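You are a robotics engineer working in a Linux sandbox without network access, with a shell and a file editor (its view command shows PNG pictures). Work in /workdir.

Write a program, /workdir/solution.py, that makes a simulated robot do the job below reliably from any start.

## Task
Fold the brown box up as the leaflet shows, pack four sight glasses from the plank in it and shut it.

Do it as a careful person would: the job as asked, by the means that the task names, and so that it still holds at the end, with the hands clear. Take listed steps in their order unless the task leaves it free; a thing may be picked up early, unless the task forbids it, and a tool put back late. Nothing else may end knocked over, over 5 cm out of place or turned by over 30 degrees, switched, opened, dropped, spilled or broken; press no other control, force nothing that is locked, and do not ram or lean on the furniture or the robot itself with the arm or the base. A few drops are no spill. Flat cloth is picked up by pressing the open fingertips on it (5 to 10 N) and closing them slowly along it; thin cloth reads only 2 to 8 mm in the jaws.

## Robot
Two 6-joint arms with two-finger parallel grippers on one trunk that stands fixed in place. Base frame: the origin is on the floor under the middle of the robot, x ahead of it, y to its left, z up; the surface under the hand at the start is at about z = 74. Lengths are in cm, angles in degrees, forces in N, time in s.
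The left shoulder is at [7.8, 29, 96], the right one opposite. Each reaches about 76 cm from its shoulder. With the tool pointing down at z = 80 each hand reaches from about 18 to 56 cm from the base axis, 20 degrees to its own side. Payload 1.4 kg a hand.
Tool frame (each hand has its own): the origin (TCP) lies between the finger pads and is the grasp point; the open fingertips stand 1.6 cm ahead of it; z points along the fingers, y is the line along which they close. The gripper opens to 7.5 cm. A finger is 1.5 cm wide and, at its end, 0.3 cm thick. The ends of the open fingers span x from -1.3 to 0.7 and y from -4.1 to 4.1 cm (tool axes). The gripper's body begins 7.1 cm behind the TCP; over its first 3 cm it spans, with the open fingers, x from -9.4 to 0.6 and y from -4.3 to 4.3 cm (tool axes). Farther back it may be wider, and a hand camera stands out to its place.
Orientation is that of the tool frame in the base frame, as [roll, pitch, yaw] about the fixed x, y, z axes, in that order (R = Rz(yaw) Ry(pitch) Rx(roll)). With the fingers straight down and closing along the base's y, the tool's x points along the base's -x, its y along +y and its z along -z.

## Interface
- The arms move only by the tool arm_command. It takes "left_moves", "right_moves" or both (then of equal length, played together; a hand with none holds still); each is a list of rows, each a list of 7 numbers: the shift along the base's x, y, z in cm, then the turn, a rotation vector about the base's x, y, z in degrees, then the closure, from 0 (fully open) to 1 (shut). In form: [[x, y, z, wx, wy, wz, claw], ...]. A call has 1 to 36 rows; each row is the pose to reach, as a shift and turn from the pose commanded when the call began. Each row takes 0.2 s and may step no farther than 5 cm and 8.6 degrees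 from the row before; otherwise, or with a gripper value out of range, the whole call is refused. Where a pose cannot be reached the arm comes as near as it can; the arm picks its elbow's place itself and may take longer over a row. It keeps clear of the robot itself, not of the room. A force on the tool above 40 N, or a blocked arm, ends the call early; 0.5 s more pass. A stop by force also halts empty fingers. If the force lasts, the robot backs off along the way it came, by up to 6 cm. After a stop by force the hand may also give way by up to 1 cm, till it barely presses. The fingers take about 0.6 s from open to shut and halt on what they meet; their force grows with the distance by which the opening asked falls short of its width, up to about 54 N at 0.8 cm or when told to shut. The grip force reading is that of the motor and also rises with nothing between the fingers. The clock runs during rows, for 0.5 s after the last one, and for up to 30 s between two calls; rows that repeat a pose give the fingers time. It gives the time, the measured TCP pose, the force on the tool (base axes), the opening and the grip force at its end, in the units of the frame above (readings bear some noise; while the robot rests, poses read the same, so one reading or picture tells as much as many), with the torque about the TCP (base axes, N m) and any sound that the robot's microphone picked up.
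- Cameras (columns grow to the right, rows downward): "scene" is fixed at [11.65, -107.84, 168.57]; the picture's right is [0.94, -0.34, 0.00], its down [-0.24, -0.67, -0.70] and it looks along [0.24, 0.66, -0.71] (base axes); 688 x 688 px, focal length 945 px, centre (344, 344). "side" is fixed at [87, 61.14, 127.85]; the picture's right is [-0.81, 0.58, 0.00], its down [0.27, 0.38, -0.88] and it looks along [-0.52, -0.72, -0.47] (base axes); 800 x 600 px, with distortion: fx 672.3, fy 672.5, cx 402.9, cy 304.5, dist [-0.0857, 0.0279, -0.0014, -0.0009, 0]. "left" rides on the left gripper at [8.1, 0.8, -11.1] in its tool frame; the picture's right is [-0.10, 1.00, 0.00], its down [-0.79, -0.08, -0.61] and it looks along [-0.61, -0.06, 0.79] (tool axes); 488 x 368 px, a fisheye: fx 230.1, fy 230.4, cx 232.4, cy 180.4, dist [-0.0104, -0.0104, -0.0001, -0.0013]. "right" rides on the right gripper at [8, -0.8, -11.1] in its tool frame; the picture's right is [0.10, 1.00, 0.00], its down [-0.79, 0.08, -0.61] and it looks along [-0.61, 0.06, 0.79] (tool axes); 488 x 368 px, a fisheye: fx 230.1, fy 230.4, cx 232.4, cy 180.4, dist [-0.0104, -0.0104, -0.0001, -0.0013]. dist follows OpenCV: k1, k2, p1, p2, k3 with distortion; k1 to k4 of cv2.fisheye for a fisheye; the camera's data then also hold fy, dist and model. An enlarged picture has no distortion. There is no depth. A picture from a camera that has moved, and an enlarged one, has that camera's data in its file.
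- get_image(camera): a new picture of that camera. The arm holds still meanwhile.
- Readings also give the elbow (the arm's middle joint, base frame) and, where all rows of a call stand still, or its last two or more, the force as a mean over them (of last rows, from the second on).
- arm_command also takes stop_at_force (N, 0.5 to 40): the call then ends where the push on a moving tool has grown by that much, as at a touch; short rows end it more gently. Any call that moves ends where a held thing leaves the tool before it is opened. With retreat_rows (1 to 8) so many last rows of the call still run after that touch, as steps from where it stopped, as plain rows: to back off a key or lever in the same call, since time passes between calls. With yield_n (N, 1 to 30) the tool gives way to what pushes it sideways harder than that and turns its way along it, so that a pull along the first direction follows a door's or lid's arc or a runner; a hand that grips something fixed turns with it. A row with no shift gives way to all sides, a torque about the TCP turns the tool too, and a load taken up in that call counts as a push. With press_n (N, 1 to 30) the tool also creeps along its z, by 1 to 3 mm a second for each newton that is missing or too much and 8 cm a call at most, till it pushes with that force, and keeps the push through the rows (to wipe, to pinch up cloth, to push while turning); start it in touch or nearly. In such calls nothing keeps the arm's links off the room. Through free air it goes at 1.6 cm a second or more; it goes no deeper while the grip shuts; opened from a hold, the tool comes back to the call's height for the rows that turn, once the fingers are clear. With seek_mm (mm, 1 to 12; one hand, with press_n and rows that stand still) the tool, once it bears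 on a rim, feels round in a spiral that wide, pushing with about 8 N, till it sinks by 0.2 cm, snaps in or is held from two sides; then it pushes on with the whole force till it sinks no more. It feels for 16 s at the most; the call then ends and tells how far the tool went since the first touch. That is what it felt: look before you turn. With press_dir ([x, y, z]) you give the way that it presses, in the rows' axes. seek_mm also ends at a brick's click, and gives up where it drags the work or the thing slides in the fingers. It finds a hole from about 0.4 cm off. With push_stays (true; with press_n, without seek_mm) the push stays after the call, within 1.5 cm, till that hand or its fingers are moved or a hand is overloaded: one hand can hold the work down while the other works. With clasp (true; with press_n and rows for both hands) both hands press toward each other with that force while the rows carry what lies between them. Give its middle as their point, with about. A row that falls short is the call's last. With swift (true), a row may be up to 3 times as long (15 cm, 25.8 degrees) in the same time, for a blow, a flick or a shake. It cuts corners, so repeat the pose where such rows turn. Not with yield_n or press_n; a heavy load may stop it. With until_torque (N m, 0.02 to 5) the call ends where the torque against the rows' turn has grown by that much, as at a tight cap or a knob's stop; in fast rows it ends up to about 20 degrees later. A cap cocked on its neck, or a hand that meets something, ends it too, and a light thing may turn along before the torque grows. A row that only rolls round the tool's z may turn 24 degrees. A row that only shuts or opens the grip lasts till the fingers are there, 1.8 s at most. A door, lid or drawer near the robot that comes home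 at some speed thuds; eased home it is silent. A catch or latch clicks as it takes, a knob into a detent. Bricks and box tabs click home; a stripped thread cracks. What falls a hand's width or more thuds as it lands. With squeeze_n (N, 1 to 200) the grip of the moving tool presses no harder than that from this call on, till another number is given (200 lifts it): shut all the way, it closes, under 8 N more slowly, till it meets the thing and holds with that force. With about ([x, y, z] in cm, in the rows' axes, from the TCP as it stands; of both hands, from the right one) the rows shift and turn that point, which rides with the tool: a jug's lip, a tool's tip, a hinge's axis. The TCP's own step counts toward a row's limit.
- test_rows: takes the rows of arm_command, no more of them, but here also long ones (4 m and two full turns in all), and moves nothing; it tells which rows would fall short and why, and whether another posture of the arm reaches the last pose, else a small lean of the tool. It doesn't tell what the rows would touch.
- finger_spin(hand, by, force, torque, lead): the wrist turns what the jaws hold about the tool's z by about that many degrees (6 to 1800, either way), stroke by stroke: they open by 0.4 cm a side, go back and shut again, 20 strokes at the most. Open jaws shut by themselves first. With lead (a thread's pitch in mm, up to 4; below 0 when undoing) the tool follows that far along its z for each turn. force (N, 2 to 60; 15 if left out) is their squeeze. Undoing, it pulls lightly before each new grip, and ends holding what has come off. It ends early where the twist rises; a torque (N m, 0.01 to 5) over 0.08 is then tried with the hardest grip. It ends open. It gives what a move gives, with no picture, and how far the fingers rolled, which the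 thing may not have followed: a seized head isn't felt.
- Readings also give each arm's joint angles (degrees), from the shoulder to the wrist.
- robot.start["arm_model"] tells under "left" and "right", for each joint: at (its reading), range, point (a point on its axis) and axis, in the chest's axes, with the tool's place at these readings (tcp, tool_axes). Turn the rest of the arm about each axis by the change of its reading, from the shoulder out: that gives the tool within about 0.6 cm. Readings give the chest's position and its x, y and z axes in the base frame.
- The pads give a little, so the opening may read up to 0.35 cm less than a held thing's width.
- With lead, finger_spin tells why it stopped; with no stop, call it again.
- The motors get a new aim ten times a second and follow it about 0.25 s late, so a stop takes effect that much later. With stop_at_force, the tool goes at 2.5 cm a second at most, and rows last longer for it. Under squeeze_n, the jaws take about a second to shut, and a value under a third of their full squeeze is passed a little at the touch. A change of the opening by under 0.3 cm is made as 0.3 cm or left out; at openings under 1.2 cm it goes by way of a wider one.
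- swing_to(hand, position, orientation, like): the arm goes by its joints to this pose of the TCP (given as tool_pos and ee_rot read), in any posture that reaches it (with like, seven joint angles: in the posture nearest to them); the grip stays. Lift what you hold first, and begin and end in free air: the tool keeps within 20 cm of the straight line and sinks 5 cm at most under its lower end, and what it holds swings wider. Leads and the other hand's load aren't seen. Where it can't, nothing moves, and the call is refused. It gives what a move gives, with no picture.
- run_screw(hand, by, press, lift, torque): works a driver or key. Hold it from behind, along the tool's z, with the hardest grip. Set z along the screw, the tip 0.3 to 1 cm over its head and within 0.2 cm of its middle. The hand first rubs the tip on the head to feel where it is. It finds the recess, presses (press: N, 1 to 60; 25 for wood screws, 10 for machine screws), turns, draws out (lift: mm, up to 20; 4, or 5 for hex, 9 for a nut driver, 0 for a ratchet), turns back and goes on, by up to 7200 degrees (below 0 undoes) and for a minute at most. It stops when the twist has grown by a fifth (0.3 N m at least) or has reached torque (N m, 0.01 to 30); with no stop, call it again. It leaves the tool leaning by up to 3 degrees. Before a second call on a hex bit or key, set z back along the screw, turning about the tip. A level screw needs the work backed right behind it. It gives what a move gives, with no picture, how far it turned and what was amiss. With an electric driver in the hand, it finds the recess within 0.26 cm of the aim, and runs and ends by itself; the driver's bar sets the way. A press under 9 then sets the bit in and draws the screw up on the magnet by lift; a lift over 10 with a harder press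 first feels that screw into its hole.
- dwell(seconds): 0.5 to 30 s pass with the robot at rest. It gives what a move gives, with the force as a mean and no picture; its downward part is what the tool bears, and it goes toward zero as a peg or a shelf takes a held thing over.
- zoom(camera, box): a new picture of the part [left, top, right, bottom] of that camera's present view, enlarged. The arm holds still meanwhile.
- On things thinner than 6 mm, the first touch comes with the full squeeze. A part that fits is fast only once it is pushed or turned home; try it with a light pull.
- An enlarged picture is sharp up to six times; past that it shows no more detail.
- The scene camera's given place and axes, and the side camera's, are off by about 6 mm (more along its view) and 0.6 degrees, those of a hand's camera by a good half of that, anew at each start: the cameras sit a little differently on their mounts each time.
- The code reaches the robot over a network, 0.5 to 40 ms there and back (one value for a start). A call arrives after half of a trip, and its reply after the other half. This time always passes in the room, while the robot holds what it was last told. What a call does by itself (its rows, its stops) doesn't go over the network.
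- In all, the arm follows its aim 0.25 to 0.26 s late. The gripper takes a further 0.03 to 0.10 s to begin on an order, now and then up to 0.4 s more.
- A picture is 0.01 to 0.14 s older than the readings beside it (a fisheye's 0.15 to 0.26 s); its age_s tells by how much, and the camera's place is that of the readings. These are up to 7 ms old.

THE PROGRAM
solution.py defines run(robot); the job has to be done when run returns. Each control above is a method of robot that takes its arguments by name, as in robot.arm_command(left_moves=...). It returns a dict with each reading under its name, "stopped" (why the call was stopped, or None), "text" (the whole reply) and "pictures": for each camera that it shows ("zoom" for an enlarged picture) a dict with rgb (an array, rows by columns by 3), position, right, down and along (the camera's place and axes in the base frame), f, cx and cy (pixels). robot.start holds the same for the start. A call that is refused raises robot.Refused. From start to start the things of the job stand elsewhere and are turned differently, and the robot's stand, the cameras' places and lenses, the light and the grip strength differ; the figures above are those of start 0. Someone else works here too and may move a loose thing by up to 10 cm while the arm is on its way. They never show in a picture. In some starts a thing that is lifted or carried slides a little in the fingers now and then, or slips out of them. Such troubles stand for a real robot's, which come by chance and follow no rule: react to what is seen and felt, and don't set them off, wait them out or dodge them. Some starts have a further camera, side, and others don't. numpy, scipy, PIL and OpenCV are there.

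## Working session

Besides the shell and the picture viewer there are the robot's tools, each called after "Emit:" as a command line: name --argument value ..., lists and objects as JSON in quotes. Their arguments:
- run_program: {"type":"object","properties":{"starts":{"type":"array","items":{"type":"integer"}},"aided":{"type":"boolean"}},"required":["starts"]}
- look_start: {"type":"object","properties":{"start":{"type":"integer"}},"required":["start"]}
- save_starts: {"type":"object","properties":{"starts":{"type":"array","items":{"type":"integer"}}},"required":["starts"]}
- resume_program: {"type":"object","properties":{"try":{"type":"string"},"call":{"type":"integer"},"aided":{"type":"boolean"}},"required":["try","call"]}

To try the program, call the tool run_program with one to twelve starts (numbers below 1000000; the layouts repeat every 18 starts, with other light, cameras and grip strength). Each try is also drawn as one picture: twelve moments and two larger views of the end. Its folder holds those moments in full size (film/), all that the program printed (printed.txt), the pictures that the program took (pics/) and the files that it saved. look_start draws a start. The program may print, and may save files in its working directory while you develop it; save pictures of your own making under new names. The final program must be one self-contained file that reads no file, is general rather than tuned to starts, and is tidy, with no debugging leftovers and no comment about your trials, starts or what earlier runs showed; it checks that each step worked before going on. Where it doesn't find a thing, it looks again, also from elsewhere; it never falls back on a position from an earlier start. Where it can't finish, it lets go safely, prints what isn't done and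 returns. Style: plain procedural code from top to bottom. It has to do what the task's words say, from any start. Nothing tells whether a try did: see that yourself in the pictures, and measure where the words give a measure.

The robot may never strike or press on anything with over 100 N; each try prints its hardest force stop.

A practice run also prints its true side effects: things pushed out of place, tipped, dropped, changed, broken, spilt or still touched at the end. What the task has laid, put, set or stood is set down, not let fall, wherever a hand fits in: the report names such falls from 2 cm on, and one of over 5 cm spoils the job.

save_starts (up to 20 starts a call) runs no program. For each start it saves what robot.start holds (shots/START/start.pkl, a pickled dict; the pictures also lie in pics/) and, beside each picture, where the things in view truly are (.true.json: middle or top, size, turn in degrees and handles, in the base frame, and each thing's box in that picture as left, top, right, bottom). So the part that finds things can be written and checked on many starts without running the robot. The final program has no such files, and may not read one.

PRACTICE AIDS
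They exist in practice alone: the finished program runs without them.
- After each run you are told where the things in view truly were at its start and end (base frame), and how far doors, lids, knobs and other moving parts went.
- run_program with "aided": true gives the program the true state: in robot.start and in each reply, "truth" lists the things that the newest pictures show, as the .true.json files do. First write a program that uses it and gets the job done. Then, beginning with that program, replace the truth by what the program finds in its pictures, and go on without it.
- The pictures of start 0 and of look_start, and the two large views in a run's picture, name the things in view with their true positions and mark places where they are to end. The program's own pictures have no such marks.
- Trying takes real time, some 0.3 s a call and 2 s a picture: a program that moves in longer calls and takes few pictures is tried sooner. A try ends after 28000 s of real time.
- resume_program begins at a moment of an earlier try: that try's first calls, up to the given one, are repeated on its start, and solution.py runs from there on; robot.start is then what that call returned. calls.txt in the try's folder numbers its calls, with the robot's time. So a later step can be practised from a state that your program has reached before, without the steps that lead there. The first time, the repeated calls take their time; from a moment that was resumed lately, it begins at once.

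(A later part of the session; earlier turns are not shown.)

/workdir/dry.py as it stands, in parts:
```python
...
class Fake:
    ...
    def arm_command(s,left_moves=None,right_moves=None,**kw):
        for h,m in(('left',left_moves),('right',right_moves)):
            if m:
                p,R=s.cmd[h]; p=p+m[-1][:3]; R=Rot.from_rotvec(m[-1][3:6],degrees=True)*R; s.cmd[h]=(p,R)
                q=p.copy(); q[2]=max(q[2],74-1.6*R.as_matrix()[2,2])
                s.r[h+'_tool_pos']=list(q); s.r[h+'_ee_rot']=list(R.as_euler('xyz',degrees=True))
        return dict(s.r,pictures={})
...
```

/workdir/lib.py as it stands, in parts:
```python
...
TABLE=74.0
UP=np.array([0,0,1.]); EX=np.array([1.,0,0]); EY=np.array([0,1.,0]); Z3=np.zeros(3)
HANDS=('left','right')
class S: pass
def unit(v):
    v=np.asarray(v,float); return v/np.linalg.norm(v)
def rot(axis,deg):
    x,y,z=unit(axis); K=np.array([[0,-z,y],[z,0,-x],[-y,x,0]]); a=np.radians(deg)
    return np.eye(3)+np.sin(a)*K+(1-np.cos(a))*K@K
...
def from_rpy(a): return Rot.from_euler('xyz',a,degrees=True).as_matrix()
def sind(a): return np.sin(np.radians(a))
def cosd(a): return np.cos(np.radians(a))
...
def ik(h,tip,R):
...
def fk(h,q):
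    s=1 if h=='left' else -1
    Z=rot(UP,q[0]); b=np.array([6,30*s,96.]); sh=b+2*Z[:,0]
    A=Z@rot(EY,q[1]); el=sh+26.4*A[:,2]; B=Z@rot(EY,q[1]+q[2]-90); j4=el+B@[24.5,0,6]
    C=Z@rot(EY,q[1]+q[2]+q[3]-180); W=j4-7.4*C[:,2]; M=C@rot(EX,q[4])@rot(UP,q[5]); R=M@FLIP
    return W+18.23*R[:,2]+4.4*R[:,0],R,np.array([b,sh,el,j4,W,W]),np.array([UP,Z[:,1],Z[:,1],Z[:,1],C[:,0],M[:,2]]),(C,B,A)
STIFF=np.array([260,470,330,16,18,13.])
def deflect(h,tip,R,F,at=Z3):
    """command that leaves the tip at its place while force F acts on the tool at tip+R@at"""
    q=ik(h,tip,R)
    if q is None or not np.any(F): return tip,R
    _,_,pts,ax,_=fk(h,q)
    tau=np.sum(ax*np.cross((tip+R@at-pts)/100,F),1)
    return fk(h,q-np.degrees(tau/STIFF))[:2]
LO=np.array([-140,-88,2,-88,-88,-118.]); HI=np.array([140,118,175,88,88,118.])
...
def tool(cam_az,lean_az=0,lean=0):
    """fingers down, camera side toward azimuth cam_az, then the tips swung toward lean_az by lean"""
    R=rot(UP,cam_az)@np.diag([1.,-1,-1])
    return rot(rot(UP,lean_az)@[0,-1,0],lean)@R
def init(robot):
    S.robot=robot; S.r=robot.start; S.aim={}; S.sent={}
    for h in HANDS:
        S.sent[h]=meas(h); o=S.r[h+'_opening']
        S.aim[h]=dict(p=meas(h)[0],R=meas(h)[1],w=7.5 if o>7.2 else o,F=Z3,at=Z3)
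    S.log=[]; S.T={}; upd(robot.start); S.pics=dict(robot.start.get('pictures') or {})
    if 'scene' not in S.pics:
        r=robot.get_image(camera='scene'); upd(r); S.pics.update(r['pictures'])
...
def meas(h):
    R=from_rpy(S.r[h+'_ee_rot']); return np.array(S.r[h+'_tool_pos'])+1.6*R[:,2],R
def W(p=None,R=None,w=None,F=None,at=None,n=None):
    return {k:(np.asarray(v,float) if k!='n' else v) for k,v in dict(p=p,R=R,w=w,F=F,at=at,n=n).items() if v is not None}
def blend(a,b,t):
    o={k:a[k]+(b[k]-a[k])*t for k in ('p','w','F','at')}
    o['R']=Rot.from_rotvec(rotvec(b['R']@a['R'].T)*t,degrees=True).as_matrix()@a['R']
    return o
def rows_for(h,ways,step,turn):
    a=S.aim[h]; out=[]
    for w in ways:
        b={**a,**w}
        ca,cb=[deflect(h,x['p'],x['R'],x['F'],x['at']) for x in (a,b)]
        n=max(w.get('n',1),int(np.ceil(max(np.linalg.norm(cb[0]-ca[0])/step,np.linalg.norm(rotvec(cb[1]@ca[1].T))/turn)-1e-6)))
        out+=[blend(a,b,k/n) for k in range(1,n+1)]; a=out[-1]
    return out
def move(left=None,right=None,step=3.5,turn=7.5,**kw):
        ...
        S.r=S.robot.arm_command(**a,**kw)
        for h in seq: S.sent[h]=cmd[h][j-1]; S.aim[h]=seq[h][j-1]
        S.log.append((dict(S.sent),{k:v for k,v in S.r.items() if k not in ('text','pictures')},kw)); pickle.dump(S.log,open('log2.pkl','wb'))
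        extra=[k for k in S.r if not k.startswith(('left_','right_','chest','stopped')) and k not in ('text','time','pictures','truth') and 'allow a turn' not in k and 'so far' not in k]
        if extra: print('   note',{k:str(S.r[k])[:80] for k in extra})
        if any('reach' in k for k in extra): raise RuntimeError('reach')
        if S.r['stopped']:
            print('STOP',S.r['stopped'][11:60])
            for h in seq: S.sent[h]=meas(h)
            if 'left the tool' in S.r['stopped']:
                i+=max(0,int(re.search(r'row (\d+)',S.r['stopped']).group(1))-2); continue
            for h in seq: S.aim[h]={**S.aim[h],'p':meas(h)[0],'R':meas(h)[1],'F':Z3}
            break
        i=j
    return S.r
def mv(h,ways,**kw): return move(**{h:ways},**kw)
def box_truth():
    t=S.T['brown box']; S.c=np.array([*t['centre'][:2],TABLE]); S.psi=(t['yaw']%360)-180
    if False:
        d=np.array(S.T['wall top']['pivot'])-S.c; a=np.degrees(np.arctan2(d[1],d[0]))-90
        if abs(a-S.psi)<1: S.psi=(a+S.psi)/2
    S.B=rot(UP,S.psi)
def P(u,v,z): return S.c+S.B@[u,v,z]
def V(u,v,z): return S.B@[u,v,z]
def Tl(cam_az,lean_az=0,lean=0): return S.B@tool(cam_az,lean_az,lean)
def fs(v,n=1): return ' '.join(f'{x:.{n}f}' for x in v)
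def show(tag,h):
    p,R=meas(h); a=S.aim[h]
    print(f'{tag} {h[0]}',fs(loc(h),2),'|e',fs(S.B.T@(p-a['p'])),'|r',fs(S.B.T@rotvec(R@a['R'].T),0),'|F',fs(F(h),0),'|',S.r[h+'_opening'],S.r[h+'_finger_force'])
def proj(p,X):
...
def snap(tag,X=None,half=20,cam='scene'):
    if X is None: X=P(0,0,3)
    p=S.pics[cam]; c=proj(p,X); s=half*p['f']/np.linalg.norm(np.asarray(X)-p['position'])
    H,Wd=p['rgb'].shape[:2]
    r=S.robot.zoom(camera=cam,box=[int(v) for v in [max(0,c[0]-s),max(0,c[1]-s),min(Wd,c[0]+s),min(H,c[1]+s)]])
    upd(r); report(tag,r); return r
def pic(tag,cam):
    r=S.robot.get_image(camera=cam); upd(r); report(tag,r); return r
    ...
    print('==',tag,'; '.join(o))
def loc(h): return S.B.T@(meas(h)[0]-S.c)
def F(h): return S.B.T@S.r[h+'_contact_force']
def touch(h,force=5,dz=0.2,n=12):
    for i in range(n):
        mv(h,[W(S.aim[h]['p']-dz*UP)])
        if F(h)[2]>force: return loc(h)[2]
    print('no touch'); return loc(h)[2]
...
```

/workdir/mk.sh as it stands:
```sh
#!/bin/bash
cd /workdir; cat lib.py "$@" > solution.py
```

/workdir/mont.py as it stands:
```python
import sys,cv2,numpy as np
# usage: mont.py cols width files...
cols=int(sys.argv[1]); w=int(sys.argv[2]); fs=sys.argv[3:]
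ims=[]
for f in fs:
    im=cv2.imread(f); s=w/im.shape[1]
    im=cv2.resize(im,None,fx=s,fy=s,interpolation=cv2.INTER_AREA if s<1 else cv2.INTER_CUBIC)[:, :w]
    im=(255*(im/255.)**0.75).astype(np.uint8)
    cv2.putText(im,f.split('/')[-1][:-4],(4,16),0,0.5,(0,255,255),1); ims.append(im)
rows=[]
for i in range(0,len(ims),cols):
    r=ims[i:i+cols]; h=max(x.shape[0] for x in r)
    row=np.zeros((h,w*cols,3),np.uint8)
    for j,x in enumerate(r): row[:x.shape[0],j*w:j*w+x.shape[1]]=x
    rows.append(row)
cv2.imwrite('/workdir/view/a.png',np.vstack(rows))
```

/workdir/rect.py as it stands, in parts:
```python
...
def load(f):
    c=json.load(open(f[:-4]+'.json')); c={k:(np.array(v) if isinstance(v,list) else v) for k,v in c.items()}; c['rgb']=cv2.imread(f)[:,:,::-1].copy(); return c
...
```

```bash
cd /workdir; cat > lg.py <<'E'
import sys,glob
exec(open('lib.py').read())
d=glob.glob(f'runs/{sys.argv[1]}_*')[0]; L=pickle.load(open(d+'/log2.pkl','rb')); h={'l':'left','r':'right'}[sys.argv[2]]
for i in range(int(sys.argv[3]),min(len(L),int(sys.argv[4]))):
    c,r,kw=L[i]; R=from_rpy(r[h+'_ee_rot']); p=np.array(r[h+'_tool_pos'])+1.6*R[:,2]
    qc,qm=ik(h,*c[h]),ik(h,p,R)
    print(i,'p',fs(p-[0,0,74],2),'| cmd-p',fs(c[h][0]-p,2),'| dq',fs(qm-qc) if qc is not None and qm is not None else '','| F',fs(r[h+'_contact_force'],0),'| w',r[h+'_opening'],r[h+'_finger_force'],'STOP' if r['stopped'] else '')
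E
python3 lg.py 027 r 8 15; python3 lg.py 027 l 6 14; f=($(ls runs/027_start15/pics/*zoom*.png)); python3 mont.py 3 450 ${f[1]} ${f[3]} ${f[5]}
```

```text
8 p 32.99 -28.36 10.00 | cmd-p 0.09 -0.04 -0.00 | dq -0.0 0.4 -0.4 0.5 0.2 0.6 | F 2 -1 -1 | w 7.5 0.1 
9 p 32.99 -28.36 10.00 | cmd-p 0.09 -0.04 -0.00 | dq -0.0 0.4 -0.4 0.5 0.2 0.6 | F 1 -0 -1 | w 7.5 0.1 
10 p 29.26 -22.00 1.24 | cmd-p 0.92 0.15 -0.01 | dq -0.1 -0.4 -0.0 2.6 -0.7 0.7 | F 0 0 0 | w 6.53 0.0 
11 p 29.84 -22.02 0.63 | cmd-p 0.34 0.18 -0.80 | dq -0.6 -1.9 -0.6 4.0 0.2 0.5 | F -1 -4 10 | w 6.52 0.1 STOP
12 p 30.64 -22.00 0.54 | cmd-p 5.07 -0.75 0.53 | dq 0.1 0.2 0.3 11.3 1.2 2.1 | F -10 -5 14 | w 6.6 3.5 
13 p 35.10 -21.92 1.71 | cmd-p 0.50 0.04 0.50 | dq 0.5 0.4 0.2 0.3 -1.2 0.3 | F 1 -1 -2 | w 6.53 0.1 
14 p 30.53 -21.80 5.26 | cmd-p -0.55 -0.07 0.17 | dq 0.2 0.5 0.1 -1.9 0.1 -0.5 | F 2 1 -1 | w 6.53 0.1 
6 p 37.61 -5.20 10.11 | cmd-p 0.73 -0.39 -0.11 | dq 0.1 -0.9 0.6 1.4 -0.7 -1.3 | F -2 2 1 | w 0.0 36.6 
7 p 38.80 -12.26 1.16 | cmd-p 0.39 -0.28 -0.06 | dq 0.0 -0.5 0.2 1.3 -0.4 -0.7 | F 0 1 2 | w 0.0 36.4 
8 p 39.35 -13.04 0.56 | cmd-p -0.16 0.50 -0.86 | dq 0.1 -0.7 -0.1 -0.6 -1.0 -0.4 | F -4 5 10 | w 0.0 36.0 
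9 p 38.96 -12.23 0.07 | cmd-p -3.42 5.20 -4.04 | dq 0.0 -1.3 -0.8 -12.2 -3.7 2.2 | F 3 -6 10 | w 0.0 36.2 
10 p 38.92 -12.17 0.03 | cmd-p -3.38 5.14 -4.00 | dq -0.0 -1.3 -0.9 -11.8 -3.4 2.2 | F 4 -5 11 | w 0.0 36.8 
11 p 39.32 -12.71 0.64 | cmd-p -3.78 5.69 -4.62 | dq -0.0 -1.5 -1.2 -12.9 -3.8 2.3 | F 1 1 6 | w 0.0 36.4 STOP
12 p 39.32 -12.74 0.68 | cmd-p -3.78 5.72 -4.65 | dq -0.0 -1.5 -1.1 -13.1 -3.8 2.4 | F 0 -1 4 | w 0.0 36.6 
13 p 39.51 -12.75 0.71 | cmd-p -3.96 5.73 -4.68 | dq -0.0 -1.5 -1.1 -13.4 -3.5 2.4 | F 1 -0 2 | w 0.0 36.7 
```

View /workdir/view/a.png

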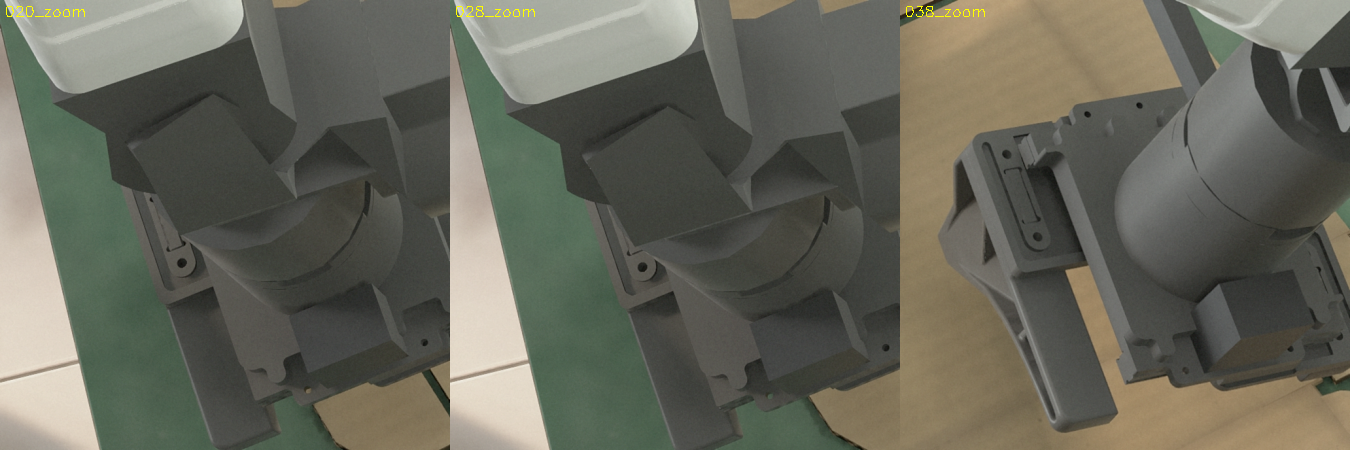

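```bash
cd /workdir
python3 - <<'E'
s=open('lib.py').read()
s=s.replace('''def deflect(h,tip,R,F,at=Z3):
    """command that leaves the tip at its place while force F acts on the tool at tip+R@at"""
    q=ik(h,tip,R)
    if q is None or not np.any(F): return tip,R
    _,_,pts,ax,_=fk(h,q)
    tau=np.sum(ax*np.cross((tip+R@at-pts)/100,F),1)
    return fk(h,q-np.degrees(tau/STIFF))[:2]''','''def deflect(h,x):
    """command that leaves the point `at` of the tool at p while force F acts on it"""
    R=x['R']; tip=x['p']-R@x['at']; q=ik(h,tip,R)
    if q is None: return tip,R
    _,_,pts,ax,_=fk(h,q)
    tau=np.sum(ax*np.cross((x['p']-pts)/100,x['F']),1)
    return fk(h,q-np.degrees(tau/STIFF)+x['bias'])[:2]''')
s=s.replace("F=Z3,at=Z3)\n    S.log","F=Z3,at=Z3,bias=Z6)\n    S.log").replace("Z3=np.zeros(3)","Z3=np.zeros(3); Z6=np.zeros(6)")
s=s.replace("def W(p=None,R=None,w=None,F=None,at=None,n=None):","def W(p=None,R=None,w=None,F=None,at=None,n=None,bias=None):").replace("at=at,n=n)","at=at,n=n,bias=bias)")
s=s.replace("('p','w','F','at')","('p','w','F','at','bias')").replace("deflect(h,x['p'],x['R'],x['F'],x['at'])","deflect(h,x)")
s=s.replace('''            for h in seq: S.sent[h]=meas(h)
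''','''            for h in (HANDS if 'limit' in S.r['stopped'] else seq): S.sent[h]=meas(h)
''')
s=s.replace("for h in seq: S.aim[h]={**S.aim[h],'p':meas(h)[0],'R':meas(h)[1],'F':Z3}","for h in (HANDS if 'limit' in S.r['stopped'] else seq): S.aim[h]={**S.aim[h],'p':here(h),'R':meas(h)[1],'F':Z3,'bias':Z6}")
s=s.replace("fs(S.B.T@(p-a['p']))","fs(S.B.T@(here(h)-a['p']))").replace("def loc(h): return S.B.T@(meas(h)[0]-S.c)","def loc(h): return S.B.T@(here(h)-S.c)")
s=s[:s.index("def touch(h")]+'''def here(h):
    p,R=meas(h); return p+R@S.aim[h]['at']
def force(h): return np.array(S.r[h+'_contact_force'])
def trim(h,tol=.15,n=3):
    for i in range(n):
        a=S.aim[h]
        if np.linalg.norm(here(h)-a['p'])<tol: break
        qa,qm=ik(h,a['p']-a['R']@a['at'],a['R']),ik(h,*meas(h))
        if qa is None or qm is None: break
        mv(h,[W(bias=a['bias']+np.clip(qa-qm,-3,3))])
def touch(h,level=4.,dz=.2,n=14):
    f0=force(h)[2]
    for i in range(n):
        mv(h,[W(S.aim[h]['p']-dz*UP)])
        if force(h)[2]-f0>level and here(h)[2]-S.aim[h]['p'][2]>.05: return True
    print('no touch'); return False
def push(h,want,n=4,tol=2.5):
    """bring the force on the tool to `want` where it stands"""
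    mv(h,[W(here(h),F=want,n=3)])
    for i in range(n):
        d=want-force(h)
        if np.linalg.norm(d)<tol: break
        mv(h,[W(here(h),F=S.aim[h]['F']+.6*d,n=2)])
def land(h,p,R,w,at=Z3,high=4):
    mv(h,[W(p+high*UP,R,w,Z3,at,bias=Z6),W(p+1.0*UP)]); trim(h); return touch(h)
def floc(h,side):
    p,R=meas(h); return S.B.T@(p+R[:,1]*side*S.r[h+'_opening']/2-S.c)
def crease(th): return np.interp(th,[0,15,180],[0,15,81])*.2
'''
open('lib.py','w').write(s)
s=open('dry.py').read()
s=s.replace("q=p.copy(); q[2]=max(q[2],74-1.6*R.as_matrix()[2,2])","M=R.as_matrix(); q=p.copy(); q[2]=max(q[2],74-1.6*M[2,2]+abs(M[2,1])*3.75*(1-m[-1][6])); s.r[h+'_contact_force']=[0,0,min(25,30*(q[2]-p[2]))]; s.r[h+'_opening']=7.5*(1-m[-1][6])")
open('dry.py','w').write(s)
E
cat > e1.py <<'E'
def drag(h,to):
    land(h,P(0,-5,.3),Tl(270),7.5); push(h,8*UP); p=S.aim[h]['p']; f=S.aim[h]['F']; d=np.r_[to-S.c[:2],0]
    mv(h,[W(F=f-5*unit(d)),W(p+d)],step=.7); mv(h,[W(F=Z3),W(S.aim[h]['p']+7*UP)]); snap('drag'); box_truth()
    if 'Fake' in str(S.robot): S.c=np.r_[to,74]
def side_wall(h,sg,v,cam,stops):
    o=V(sg,0,0); R=rot(V(1,0,0),18)@Tl(cam,90+90*sg,8); side=np.sign(R[:,1]@o); w=6.5
    land(h,P(sg*13.3,v,0),R,w,[0,side*w/2,0]); z0=here(h)[2]-TABLE
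    def way(th,pre,r=4.25,low=0,**k):
        e=cosd(th)*o+sind(th)*UP; n=-sind(th)*o+cosd(th)*UP
        return W(P(sg*8.25,v,z0)+r*e-low*UP,F=pre*e-crease(th)*n,**k)
    show('land',h)
    mv(h,[W(P(sg*12.5,v,z0),F=5*UP+5*o,n=6),W(F=8*UP+11*o,n=3),W(n=2)]); show('seat',h); show('hold','left')
    for th in stops:
        mv(h,[way(th,11,n=4)]); print(th,fs(loc(h),2),S.r[h+'_finger_force'],end=' '); pic('',h)
        if sg*loc(h)[0]<8.25+4.25*cosd(th)-1.8: break
    mv(h,[W(F=Z3,n=3),W(P(sg*13.5,v,5))]); pic('rel',h)
def run(robot):
    init(robot); box_truth()
    move(right=[W(P(0,-5,12),Tl(270))],left=[W([25,20,95],tool(180))])
    drag('right',np.array([38,-17]))
    mv('right',[W(P(-8,-10,10),rot(V(1,0,0),18)@Tl(180)),W(R=rot(V(1,0,0),18)@Tl(90))])
    Rh=Tl(215,-60,32)
    mv('left',[W(P(0,12,10),Rh,0)])
    land('left',P(0,5,.3),Rh,0); push('left',25*UP); show('hold','left')
    for sg in (-1,1):
        for i in range(2):
            side_wall('right',sg,-3,90,[7,14,21,30,45,60])
        mv('right',[W(P(8,-6,9))])
E
./mk.sh e1.py; python3 dry.py 15
```

```text
15 []
```

Emit:
run_program --starts '[15]' --aided true

```text
start 15: the program ran to its end; ended at 99 s after 102 calls; force stops 0; side effects: sg box is still touched; picture: runs/028_start15/film.png
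truly, at the start (base frame, cm): brown box middle [43.7, -16.9, 74.1], turned -174.0 degrees; sight glass middle [48.5, 8.7, 75.8], turned 80.0 degrees; brown box inside top [43.7, -17.1, 74.3], turned -174.0 degrees; sight glass middle [32.5, 8.7, 75.8], turned 0.0 degrees; sight glass middle [56.5, 8.7, 75.8], turned 120.0 degrees; sight glass middle [40.5, 8.7, 75.8], turned 40.0 degrees; plank middle [44.5, 8.7, 74.4], turned -90.0 degrees; brown box right side middle [33.4, -18.0, 74.1], turned to 0.0 degrees (shut 90.0, open 0.0); brown box right front ear middle [32.3, -7.0, 74.1], turned to -0.0 degrees (shut 90.0, open 0.0); brown box inner wall middle [42.1, -1.3, 74.1], turned to 0.0 degrees (shut 90.0, open 0.0); brown box wall top middle [42.3, -3.7, 74.1], turned to -0.0 degrees (shut 90.0, open 0.0); brown box front wall middle [42.6, -6.2, 74.1], turned to -0.0 degrees (shut 90.0, open 0.0); brown box right back ear middle [34.5, -28.7, 74.1], turned to 0.0 degrees (shut 90.0, open 0.0); brown box back wall middle [44.8, -27.7, 74.1], turned to -0.0 degrees (shut 90.0, open 0.0); brown box left front ear middle [52.8, -4.9, 74.1], turned to -0.0 degrees (shut 90.0, open 0.0); duster middle [64.8, 21.9, 76.0], its own corners [[53.0, 22.4, 74.1], [65.1, 27.8, 74.1], [76.0, 13.9, 76.5], [72.8, 23.3, 75.8]], 21% lying open
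truly, at the end (base frame, cm): brown box middle [38.4, -17.6, 74.1], turned -175.0 degrees; sight glass middle [48.5, 8.7, 75.8], turned 80.0 degrees; brown box inside top [38.4, -17.7, 74.3], turned -175.0 degrees; sight glass middle [32.5, 8.7, 75.8], turned 0.0 degrees; sight glass middle [56.5, 8.7, 75.8], turned 120.0 degrees; sight glass middle [40.5, 8.7, 75.8], turned 40.0 degrees; brown box front wall middle [37.5, -6.8, 74.2], turned to 0.3 degrees (shut 90.0, open 0.0); brown box wall top middle [37.3, -4.3, 74.2], turned to -0.0 degrees (shut 90.0, open 0.0); brown box inner wall middle [37.1, -1.9, 74.2], turned to -0.0 degrees (shut 90.0, open 0.0); brown box right front ear middle [27.2, -7.4, 74.2], turned to 0.1 degrees (shut 90.0, open 0.0); brown box right side middle [28.1, -18.4, 74.2], turned to 0.1 degrees (shut 90.0, open 0.0); brown box left front ear middle [47.8, -5.7, 74.2], turned to 0.0 degrees (shut 90.0, open 0.0); brown box left back ear middle [49.6, -27.5, 74.2], turned to 0.3 degrees (shut 90.0, open 0.0); brown box left side middle [48.7, -16.7, 74.1], turned to 0.0 degrees (shut 90.0, open 0.0); brown box back wall middle [39.3, -28.4, 74.1], turned to 0.0 degrees (shut 90.0, open 0.0); brown box left lid wing middle [49.5, -38.1, 74.2], turned to 0.1 degrees (shut 90.0, open 0.0)
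truly, parts that move: brown box right side turns from 90 (shut) to 0 (open) degrees: 0 at the start, 0 to 0.1 on the way, 0.1 at the end; brown box right front ear turns from 90 (shut) to 0 (open) degrees: -0 at the start, -0 to 0.1 on the way, 0.1 at the end; brown box inner wall turns from 90 (shut) to 0 (open) degrees: 0 at the start, 0 to 0 on the way, -0 at the end; brown box wall top turns from 90 (shut) to 0 (open) degrees: -0 at the start, -0 to -0 on the way, -0 at the end; brown box front wall turns from 90 (shut) to 0 (open) degrees: -0 at the start, -0 to 0.3 on the way, 0.3 at the end; brown box right back ear turns from 90 (shut) to 0 (open) degrees: 0 at the start, 0 to 0.1 on the way, 0.1 at the end; brown box back wall turns from 90 (shut) to 0 (open) degrees: -0 at the start, -0 to 0.1 on the way, 0 at the end; brown box left front ear turns from 90 (shut) to 0 (open) degrees: -0 at the start, -0 to -0 on the way, 0 at the end
== drag box 39.1 -17.4 8
hold l -0.62 5.98 -0.77 |e -0.1 0.0 -0.2 |r 0 0 0 |F 1 -0 25 | 0.0 37.1
land r -13.69 -2.75 0.29 |e -0.4 0.2 0.3 |r 1 1 -0 |F -2 -5 12 | 6.52 0.0
seat r -12.10 -3.16 0.28 |e 0.4 -0.2 -0.0 |r -1 -1 -0 |F -10 -0 4 | 6.6 3.9
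hold l -0.60 5.98 -0.77 |e -0.1 0.0 -0.2 |r 0 0 0 |F 1 -1 23 | 0.0 36.5
7 -8.44 -3.46 1.27 0.1 ==  box 39.3 -17.4 9
== rel box 39.3 -17.4 9
land r -13.59 -3.00 0.25 |e -0.3 -0.0 0.3 |r 0 1 -0 |F -1 -1 7 | 6.52 0.0
seat r -11.88 -3.58 0.25 |e 0.6 -0.6 -0.0 |r -1 -1 0 |F -7 -0 5 | 6.59 3.1
hold l -0.52 5.97 -0.72 |e 0.0 0.0 -0.2 |r -0 0 0 |F 2 -1 23 | 0.0 36.3
7 -9.44 -3.82 0.85 0.0 ==  box 39.4 -17.3 9
== rel box 39.4 -17.3 9
land r 13.06 -2.99 0.38 |e -0.2 0.0 0.4 |r -0 1 -0 |F -5 -0 5 | 6.5 0.1
seat r 12.20 -3.10 0.18 |e -0.3 -0.1 -0.2 |r -0 1 -0 |F 8 0 8 | 6.59 3.7
hold l -0.52 5.95 -0.70 |e 0.0 -0.0 -0.1 |r -0 0 0 |F 0 -0 24 | 0.0 36.4
7 12.11 -3.14 0.45 4.6 ==  box 39.3 -17.4 9
14 11.91 -3.32 0.68 4.0 ==  box 39.1 -17.4 8; FS 3
21 11.56 -3.49 0.95 4.3 ==  box 38.9 -17.5 7; FS 6
30 7.28 -3.05 1.89 0.1 ==  box 38.7 -17.5 6
== rel box 38.7 -17.5 6
land r 12.90 -2.91 0.40 |e -0.4 0.1 0.2 |r 0 1 -0 |F -6 -1 5 | 6.52 0.0
seat r 11.92 -2.93 0.20 |e -0.6 0.1 -0.2 |r 0 1 0 |F 6 -1 10 | 6.59 3.1
hold l -0.88 5.94 -0.73 |e -0.3 -0.0 -0.2 |r -1 1 -0 |F -1 1 24 | 0.0 36.6
7 11.41 -2.84 0.48 3.3 ==  box 38.7 -17.5 6
14 11.37 -2.87 0.74 5.1 ==  box 38.7 -17.5 6; FS 3
21 11.19 -3.01 1.04 3.9 ==  box 38.6 -17.5 5; FS 6
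30 7.70 -2.74 1.86 0.1 ==  box 38.4 -17.6 5
== rel box 38.4 -17.6 5
```

```bash
cd /workdir
cat > e1.py <<'E'
def drag(h,to):
    land(h,P(0,-5,.3),Tl(270),7.5); push(h,8*UP); p=S.aim[h]['p']; f=S.aim[h]['F']; d=np.r_[to-S.c[:2],0]
    mv(h,[W(F=f-5*unit(d)),W(p+d)],step=.7); mv(h,[W(F=Z3),W(S.aim[h]['p']+7*UP)]); snap('drag'); box_truth()
    if 'Fake' in str(S.robot): S.c=np.r_[to,74]
def load_offset(h):
    R=meas(h)[1]; M=np.array(S.r[h+'_moment'])*100+np.cross(-1.6*R[:,2],force(h))
    return np.cross(UP,M)/max(5,force(h)[2])
def compass(h,cam,out,uv,N,sq,tilts):
    o=V(cosd(out),sind(out),0); t0=0
    side=-np.sign(Tl(cam)[:,1]@o)
    land(h,P(*uv,.2),Tl(cam),7.5); push(h,N*UP); txt=f'lo {load_offset(h)@o:.1f}'
    w=7.5
    while w>5.2:
        w-=.35; mv(h,[W(w=w)],squeeze_n=200)
        txt+=f" {S.r[h+'_finger_force']:.0f}/{load_offset(h)@o:.0f}"
        if S.r[h+'_finger_force']>9: break
    w0=S.r[h+'_opening']; at=np.array([0,side*w0/2,0]); a=S.aim[h]
    S.aim[h]={**a,'p':a['p']+a['R']@at,'at':at}; txt+=f' w0 {w0}:'
    for t in tilts:
        S.aim[h]['w']=0.
        mv(h,[W(R=Tl(cam,out,t))],turn=3,squeeze_n=sq)
        txt+=f" {t}/{S.r[h+'_opening']}/{S.r[h+'_finger_force']:.0f}"
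        if S.r[h+'_opening']<3: break
    print(txt); snap(t,P(*uv,1),7)
    w=S.r[h+'_opening']; S.aim[h]['w']=w; a=S.aim[h]
    mv(h,[W(w=w+.8,F=Z3,n=2),W(a['p']+1.5*UP,w=7.5,n=2),W(a['p']+6*UP,Tl(cam,out,15))],squeeze_n=200); snap('rel',P(*uv,1),7); box_truth()
def run(robot):
    init(robot); box_truth()
    move(right=[W(P(0,-5,12),Tl(270))],left=[W([25,20,95],tool(180))])
    drag('right',np.array([38,-17]))
    for out,u in ((180,-9.9),(0,10.4)):
        for i in range(2):
            compass('right',270,out,(u,0),25,9,[12,21,32])
        mv('right',[W(P(0,0,10),Tl(270),at=Z3)])
E
./mk.sh e1.py; python3 dry.py 15
```

```text
15 []
```

Emit:
run_program --starts '[15]' --aided true

```text
start 15: the program ran to its end; ended at 105 s after 112 calls; force stops 0; side effects: none; picture: runs/029_start15/film.png
truly, at the start (base frame, cm): brown box middle [43.7, -16.9, 74.1], turned -174.0 degrees; sight glass middle [48.5, 8.7, 75.8], turned 80.0 degrees; brown box inside top [43.7, -17.1, 74.3], turned -174.0 degrees; sight glass middle [32.5, 8.7, 75.8], turned 0.0 degrees; sight glass middle [56.5, 8.7, 75.8], turned 120.0 degrees; sight glass middle [40.5, 8.7, 75.8], turned 40.0 degrees; plank middle [44.5, 8.7, 74.4], turned -90.0 degrees; brown box right side middle [33.4, -18.0, 74.1], turned to 0.0 degrees (shut 90.0, open 0.0); brown box right front ear middle [32.3, -7.0, 74.1], turned to -0.0 degrees (shut 90.0, open 0.0); brown box inner wall middle [42.1, -1.3, 74.1], turned to 0.0 degrees (shut 90.0, open 0.0); brown box wall top middle [42.3, -3.7, 74.1], turned to -0.0 degrees (shut 90.0, open 0.0); brown box front wall middle [42.6, -6.2, 74.1], turned to -0.0 degrees (shut 90.0, open 0.0); brown box right back ear middle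 [34.5, -28.7, 74.1], turned to 0.0 degrees (shut 90.0, open 0.0); brown box back wall middle [44.8, -27.7, 74.1], turned to -0.0 degrees (shut 90.0, open 0.0); brown box left front ear middle [52.8, -4.9, 74.1], turned to -0.0 degrees (shut 90.0, open 0.0); duster middle [64.8, 21.9, 76.0], its own corners [[53.0, 22.4, 74.1], [65.1, 27.8, 74.1], [76.0, 13.9, 76.5], [72.8, 23.3, 75.8]], 21% lying open
truly, at the end (base frame, cm): brown box middle [38.7, -17.3, 74.1], turned -173.0 degrees; sight glass middle [48.5, 8.7, 75.8], turned 80.0 degrees; brown box inside top [38.8, -17.4, 74.3], turned -173.0 degrees; sight glass middle [32.5, 8.7, 75.8], turned 0.0 degrees; sight glass middle [56.5, 8.7, 75.8], turned 120.0 degrees; sight glass middle [40.5, 8.7, 75.8], turned 40.0 degrees; brown box left side middle [49.0, -16.1, 74.2], turned to 0.2 degrees (shut 90.0, open 0.0); brown box back wall middle [40.0, -28.0, 74.1], turned to 0.0 degrees (shut 90.0, open 0.0); brown box right side middle [28.5, -18.4, 74.2], turned to 0.3 degrees (shut 90.0, open 0.0); brown box front wall middle [37.5, -6.5, 74.2], turned to 0.2 degrees (shut 90.0, open 0.0); brown box wall top middle [37.2, -4.0, 74.2], turned to -0.0 degrees (shut 90.0, open 0.0); brown box left back ear middle [50.2, -26.8, 74.2], turned to 0.3 degrees (shut 90.0, open 0.0); brown box left front ear middle [47.7, -5.1, 74.2], turned to 0.2 degrees (shut 90.0, open 0.0); brown box right back ear middle [29.8, -29.1, 74.2], turned to 0.2 degrees (shut 90.0, open 0.0); brown box right front ear middle [27.3, -7.5, 74.2], turned to 0.0 degrees (shut 90.0, open 0.0); brown box inner wall middle [37.0, -1.6, 74.2], turned to -0.0 degrees (shut 90.0, open 0.0)
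truly, parts that move: brown box right side turns from 90 (shut) to 0 (open) degrees: 0 at the start, 0 to 0.3 on the way, 0.3 at the end; brown box right front ear turns from 90 (shut) to 0 (open) degrees: -0 at the start, -0 to -0 on the way, 0 at the end; brown box inner wall turns from 90 (shut) to 0 (open) degrees: 0 at the start, 0 to 0 on the way, -0 at the end; brown box wall top turns from 90 (shut) to 0 (open) degrees: -0 at the start, -0 to -0 on the way, -0 at the end; brown box front wall turns from 90 (shut) to 0 (open) degrees: -0 at the start, -0 to 0.3 on the way, 0.2 at the end; brown box right back ear turns from 90 (shut) to 0 (open) degrees: 0 at the start, 0 to 0.3 on the way, 0.2 at the end; brown box back wall turns from 90 (shut) to 0 (open) degrees: -0 at the start, -0 to 0.1 on the way, 0 at the end; brown box left front ear turns from 90 (shut) to 0 (open) degrees: -0 at the start, -0 to 0.2 on the way, 0.2 at the end
== drag box 38.6 -17.6 7
lo -3.9 8/-5 17/-6 w0 7.15: 12/5.03/0 21/2.36/0
== 21 box 38.3 -17.6 7
== rel box 38.3 -17.6 7
lo -4.5 0/-4 11/-4 w0 6.98: 12/4.98/0 21/3.37/0 32/1.66/0
== 32 box 37.9 -17.5 7
== rel box 37.8 -17.5 7
lo -4.1 1/-3 0/-4 1/-4 1/-3 1/-3 10/-3 w0 5.54: 12/3.97/2 21/2.57/0
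== 21 box 38.3 -17.4 7
== rel box 38.3 -17.4 7
lo -3.7 0/-4 0/-4 0/-3 0/-3 1/-3 16/-2 w0 5.71: 12/3.6/0 21/0.47/0
== 21 box 38.6 -17.3 7
== rel box 38.7 -17.3 7
```

```bash
cd /workdir; python3 - <<'E'
s=open('e1.py').read()
s=s.replace("""land(h,P(*uv,.2),Tl(cam),7.5); push(h,N*UP); txt=f'lo {load_offset(h)@o:.1f}'
""","""t0=-4; land(h,P(*uv,.3),Tl(cam,out,t0),7.5); push(h,N*UP); txt=f'{fs(loc(h))} lo'
    for i in range(6):
        lo=load_offset(h)@o; txt+=f' {t0:.0f}:{lo:.1f}'
        if abs(lo-1)<.8: break
        t0+=np.clip(lo-1,-3,3); mv(h,[W(R=Tl(cam,out,t0),n=2)])
""").replace("Tl(cam,out,t))],turn=3","Tl(cam,out,t+t0))],turn=3").replace("((180,-9.9),(0,10.4))","((180,-10.2),(0,10.2))")
open('e1.py','w').write(s)
E
./mk.sh e1.py; python3 dry.py 15;  python3 lg.py 029 r 12 24
```

```text
15 [('UNREACH right 1 2 -0.3', 'UNREACH right '), ('UNREACH right 0 2 -99', 'UNREACH right '), ('UNREACH right 0 1 -99', 'UNREACH right '), ('UNREACH right 0 1 -99', 'UNREACH right '), ('UNREACH right 0 1 -99', 'UNREACH right '), ('UNREACH right 0 1 -99', 'UNREACH right ')]
12 p 44.18 -21.89 0.00 | cmd-p 0.20 -0.05 -0.32 | dq 0.0 -0.5 -0.1 0.9 0.3 -0.2 | F -2 0 8 | w 7.5 0.0 
13 p 44.16 -21.85 -0.01 | cmd-p -0.12 0.16 -0.41 | dq -0.0 -0.3 -0.4 0.8 -0.6 -0.2 | F -1 -0 7 | w 7.5 0.0 
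14 p 37.81 -22.35 -0.04 | cmd-p -1.71 0.10 -0.35 | dq -0.1 -0.2 -0.7 -1.8 -1.9 1.7 | F 5 0 9 | w 7.46 0.1 
15 p 39.11 -21.94 6.84 | cmd-p -0.45 -0.10 0.15 | dq 0.0 0.2 0.2 -1.3 -0.2 0.5 | F 1 0 -1 | w 7.5 0.0 
16 p 28.49 -19.24 1.47 | cmd-p 0.28 0.43 -0.27 | dq -0.2 -0.2 -0.4 2.0 -0.2 0.9 | F 0 -1 1 | w 7.5 0.1 
17 p 29.07 -18.66 1.10 | cmd-p -0.01 0.29 -0.16 | dq -0.3 -0.1 -0.3 1.1 -0.2 1.1 | F 0 0 1 | w 7.5 0.1 
18 p 29.01 -18.60 1.09 | cmd-p -0.25 0.07 -0.05 | dq -0.2 -0.1 -0.0 -0.2 -0.3 0.7 | F 1 1 -2 | w 7.5 0.1 
19 p 28.78 -18.83 1.12 | cmd-p -0.25 0.09 0.03 | dq -0.3 -0.1 0.2 -0.7 -0.3 0.3 | F -0 -0 -1 | w 7.5 0.0 
20 p 28.67 -18.89 1.02 | cmd-p -0.15 0.16 -0.07 | dq -0.3 -0.1 0.0 0.0 -0.3 0.4 | F -1 -2 1 | w 7.5 0.0 
21 p 28.53 -18.92 0.85 | cmd-p -0.01 0.19 -0.10 | dq -0.1 -0.1 -0.0 0.4 -0.3 0.4 | F -0 -0 1 | w 7.5 0.1 
22 p 28.53 -18.89 0.69 | cmd-p -0.01 0.16 -0.14 | dq -0.0 -0.2 -0.1 0.5 -0.3 0.3 | F 2 -1 1 | w 7.5 0.0 
23 p 28.54 -18.87 0.49 | cmd-p -0.02 0.14 -0.14 | dq -0.0 -0.2 -0.1 0.6 -0.3 0.4 | F 0 -0 2 | w 7.5 0.1 
```

Emit:
run_program --starts '[15]' --aided true

```text
start 15: the program crashed; ended at 35 s after 37 calls; force stops 0; side effects: sg box is still touched; picture: runs/030_start15/film.png
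truly, at the start (base frame, cm): brown box middle [43.7, -16.9, 74.1], turned -174.0 degrees; sight glass middle [48.5, 8.7, 75.8], turned 80.0 degrees; brown box inside top [43.7, -17.1, 74.3], turned -174.0 degrees; sight glass middle [32.5, 8.7, 75.8], turned 0.0 degrees; sight glass middle [56.5, 8.7, 75.8], turned 120.0 degrees; sight glass middle [40.5, 8.7, 75.8], turned 40.0 degrees; plank middle [44.5, 8.7, 74.4], turned -90.0 degrees; brown box right side middle [33.4, -18.0, 74.1], turned to 0.0 degrees (shut 90.0, open 0.0); brown box right front ear middle [32.3, -7.0, 74.1], turned to -0.0 degrees (shut 90.0, open 0.0); brown box inner wall middle [42.1, -1.3, 74.1], turned to 0.0 degrees (shut 90.0, open 0.0); brown box wall top middle [42.3, -3.7, 74.1], turned to -0.0 degrees (shut 90.0, open 0.0); brown box front wall middle [42.6, -6.2, 74.1], turned to -0.0 degrees (shut 90.0, open 0.0); brown box right back ear middle [34.5, -28.7, 74.1], turned to 0.0 degrees (shut 90.0, open 0.0); brown box back wall middle [44.8, -27.7, 74.1], turned to -0.0 degrees (shut 90.0, open 0.0); brown box left front ear middle [52.8, -4.9, 74.1], turned to -0.0 degrees (shut 90.0, open 0.0); duster middle [64.8, 21.9, 76.0], its own corners [[53.0, 22.4, 74.1], [65.1, 27.8, 74.1], [76.0, 13.9, 76.5], [72.8, 23.3, 75.8]], 21% lying open
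truly, at the end (base frame, cm): brown box middle [38.5, -17.7, 74.1], turned -172.0 degrees; sight glass middle [48.5, 8.7, 75.8], turned 80.0 degrees; brown box inside top [38.6, -17.9, 74.3], turned -172.0 degrees; sight glass middle [32.5, 8.7, 75.8], turned 0.0 degrees; sight glass middle [56.5, 8.7, 75.8], turned 120.0 degrees; sight glass middle [40.5, 8.7, 75.8], turned 40.0 degrees; brown box right side middle [28.3, -19.1, 74.2], turned to 0.3 degrees (shut 90.0, open 0.0); brown box right back ear middle [29.8, -29.7, 74.2], turned to 0.2 degrees (shut 90.0, open 0.0); brown box right front ear middle [26.9, -8.1, 74.2], turned to -0.0 degrees (shut 90.0, open 0.0); brown box back wall middle [40.0, -28.5, 74.1], turned to 0.1 degrees (shut 90.0, open 0.0); brown box front wall middle [37.1, -7.0, 74.2], turned to 0.2 degrees (shut 90.0, open 0.0); brown box wall top middle [36.8, -4.5, 74.2], turned to -0.0 degrees (shut 90.0, open 0.0); brown box inner wall middle [36.5, -2.1, 74.2], turned to -0.0 degrees (shut 90.0, open 0.0); brown box right lid wing middle [32.1, -40.2, 74.2], turned to 0.0 degrees (shut 90.0, open 0.0); brown box left side middle [48.8, -16.4, 74.2], turned to 0.2 degrees (shut 90.0, open 0.0); brown box lid middle [41.3, -38.7, 74.2], turned to -0.1 degrees (shut 90.0, open 0.0)
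truly, parts that move: brown box right side turns from 90 (shut) to 0 (open) degrees: 0 at the start, 0 to 0.3 on the way, 0.3 at the end; brown box right front ear turns from 90 (shut) to 0 (open) degrees: -0 at the start, -0 to -0 on the way, -0 at the end; brown box inner wall turns from 90 (shut) to 0 (open) degrees: 0 at the start, 0 to 0 on the way, -0 at the end; brown box wall top turns from 90 (shut) to 0 (open) degrees: -0 at the start, -0 to -0 on the way, -0 at the end; brown box front wall turns from 90 (shut) to 0 (open) degrees: -0 at the start, -0 to 0.2 on the way, 0.2 at the end; brown box right back ear turns from 90 (shut) to 0 (open) degrees: 0 at the start, 0 to 0.2 on the way, 0.2 at the end; brown box back wall turns from 90 (shut) to 0 (open) degrees: -0 at the start, -0 to 0.1 on the way, 0.1 at the end; brown box left front ear turns from 90 (shut) to 0 (open) degrees: -0 at the start, -0 to -0 on the way, -0 at the end
== drag box 38.6 -17.8 7
   note {'right hand out of reach, approached as far as the arm can': "row 2 (row 2: the arm would meet the robot's body; short by 0.4 cm and 2.0 degre"}
Traceback (most recent call last):
  File "solution.py", line 225, in run
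    compass('right',270,out,(u,0),25,9,[12,21,32])
    ~~~~~~~^^^^^^^^^^^^^^^^^^^^^^^^^^^^^^^^^^^^^^^
  File "solution.py", line 203, in compass
    t0+=np.clip(lo-1,-3,3); mv(h,[W(R=Tl(cam,out,t0),n=2)])
                            ~~^^^^^^^^^^^^^^^^^^^^^^^^^^^^^
  File "solution.py", line 126, in mv
    def mv(h,ways,**kw): return move(**{h:ways},**kw)
                                ~~~~^^^^^^^^^^^^^^^^^
  File "solution.py", line 116, in move
    if any('reach' in k for k in extra): raise RuntimeError('reach')
                                         ^^^^^^^^^^^^^^^^^^^^^^^^^^^
RuntimeError: reach
```

```bash
cd /workdir; sed -i "s/np.array(\[38,-17\])/np.array([40.5,-17])/" e1.py; ./mk.sh e1.py; python3 lg.py 030 r 24 36;  f=($(ls runs/030_start15/pics/*zoom*.png)); python3 mont.py 2 500 ${f[0]} runs/030_start15/film/$(ls runs/030_start15/film | tail -1)
```

```text
24 p 28.21 -19.22 0.32 | cmd-p 0.09 -0.04 -0.10 | dq 0.0 -0.1 -0.3 0.7 0.3 0.1 | F -1 -1 1 | w 7.5 0.1 
25 p 28.20 -19.17 0.06 | cmd-p 0.10 -0.09 -0.04 | dq 0.1 0.0 -0.3 0.6 0.3 -0.0 | F 0 -0 2 | w 7.5 0.1 
26 p 28.15 -19.21 -0.09 | cmd-p 0.14 -0.05 -0.09 | dq 0.1 -0.1 -0.2 0.8 0.3 0.1 | F 0 -0 1 | w 7.5 0.1 
27 p 28.20 -19.19 -0.27 | cmd-p 0.09 -0.07 -0.11 | dq 0.1 -0.1 -0.3 0.7 0.3 0.0 | F -1 -1 1 | w 7.5 0.2 
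28 p 28.26 -19.24 -0.39 | cmd-p 0.03 -0.01 -0.19 | dq 0.1 -0.2 -0.4 1.0 -0.0 -0.0 | F -1 0 8 | w 7.49 0.0 
29 p 28.15 -19.23 -0.55 | cmd-p -1.16 0.39 -0.55 | dq 0.1 -0.6 -0.5 -0.1 -3.3 0.3 | F -3 1 18 | w 7.49 0.0 
30 p 28.05 -19.25 -0.64 | cmd-p -1.94 0.51 -0.77 | dq 0.2 -0.9 -0.6 -0.8 -5.1 0.6 | F -4 0 26 | w 7.49 0.0 
31 p 27.72 -19.47 -0.71 | cmd-p -2.58 0.40 -0.79 | dq 0.0 -1.0 -0.7 -1.8 -5.8 1.1 | F -2 2 24 | w 7.5 0.0 
32 p 27.58 -19.49 -0.86 | cmd-p -3.19 0.36 -0.73 | dq 0.0 -1.0 -0.4 -3.4 -6.7 1.4 | F -1 1 24 | w 7.5 0.0 
33 p 27.60 -19.33 -0.95 | cmd-p -3.65 -0.05 -0.74 | dq -0.2 -0.7 -0.7 -4.4 -6.5 2.1 | F 3 -1 16 | w 7.5 0.3 
34 p 27.55 -19.30 -1.11 | cmd-p -4.01 -0.32 -0.71 | dq -0.5 -0.3 -0.8 -5.4 -6.2 2.8 | F 6 -2 13 | w 7.5 0.2 
35 p 27.55 -19.30 -1.11 | cmd-p -4.37 -0.55 -0.88 | dq -1.7 0.5 -3.4 -2.1 -4.9 3.9 | F 4 -1 13 | w 7.5 0.3 
```

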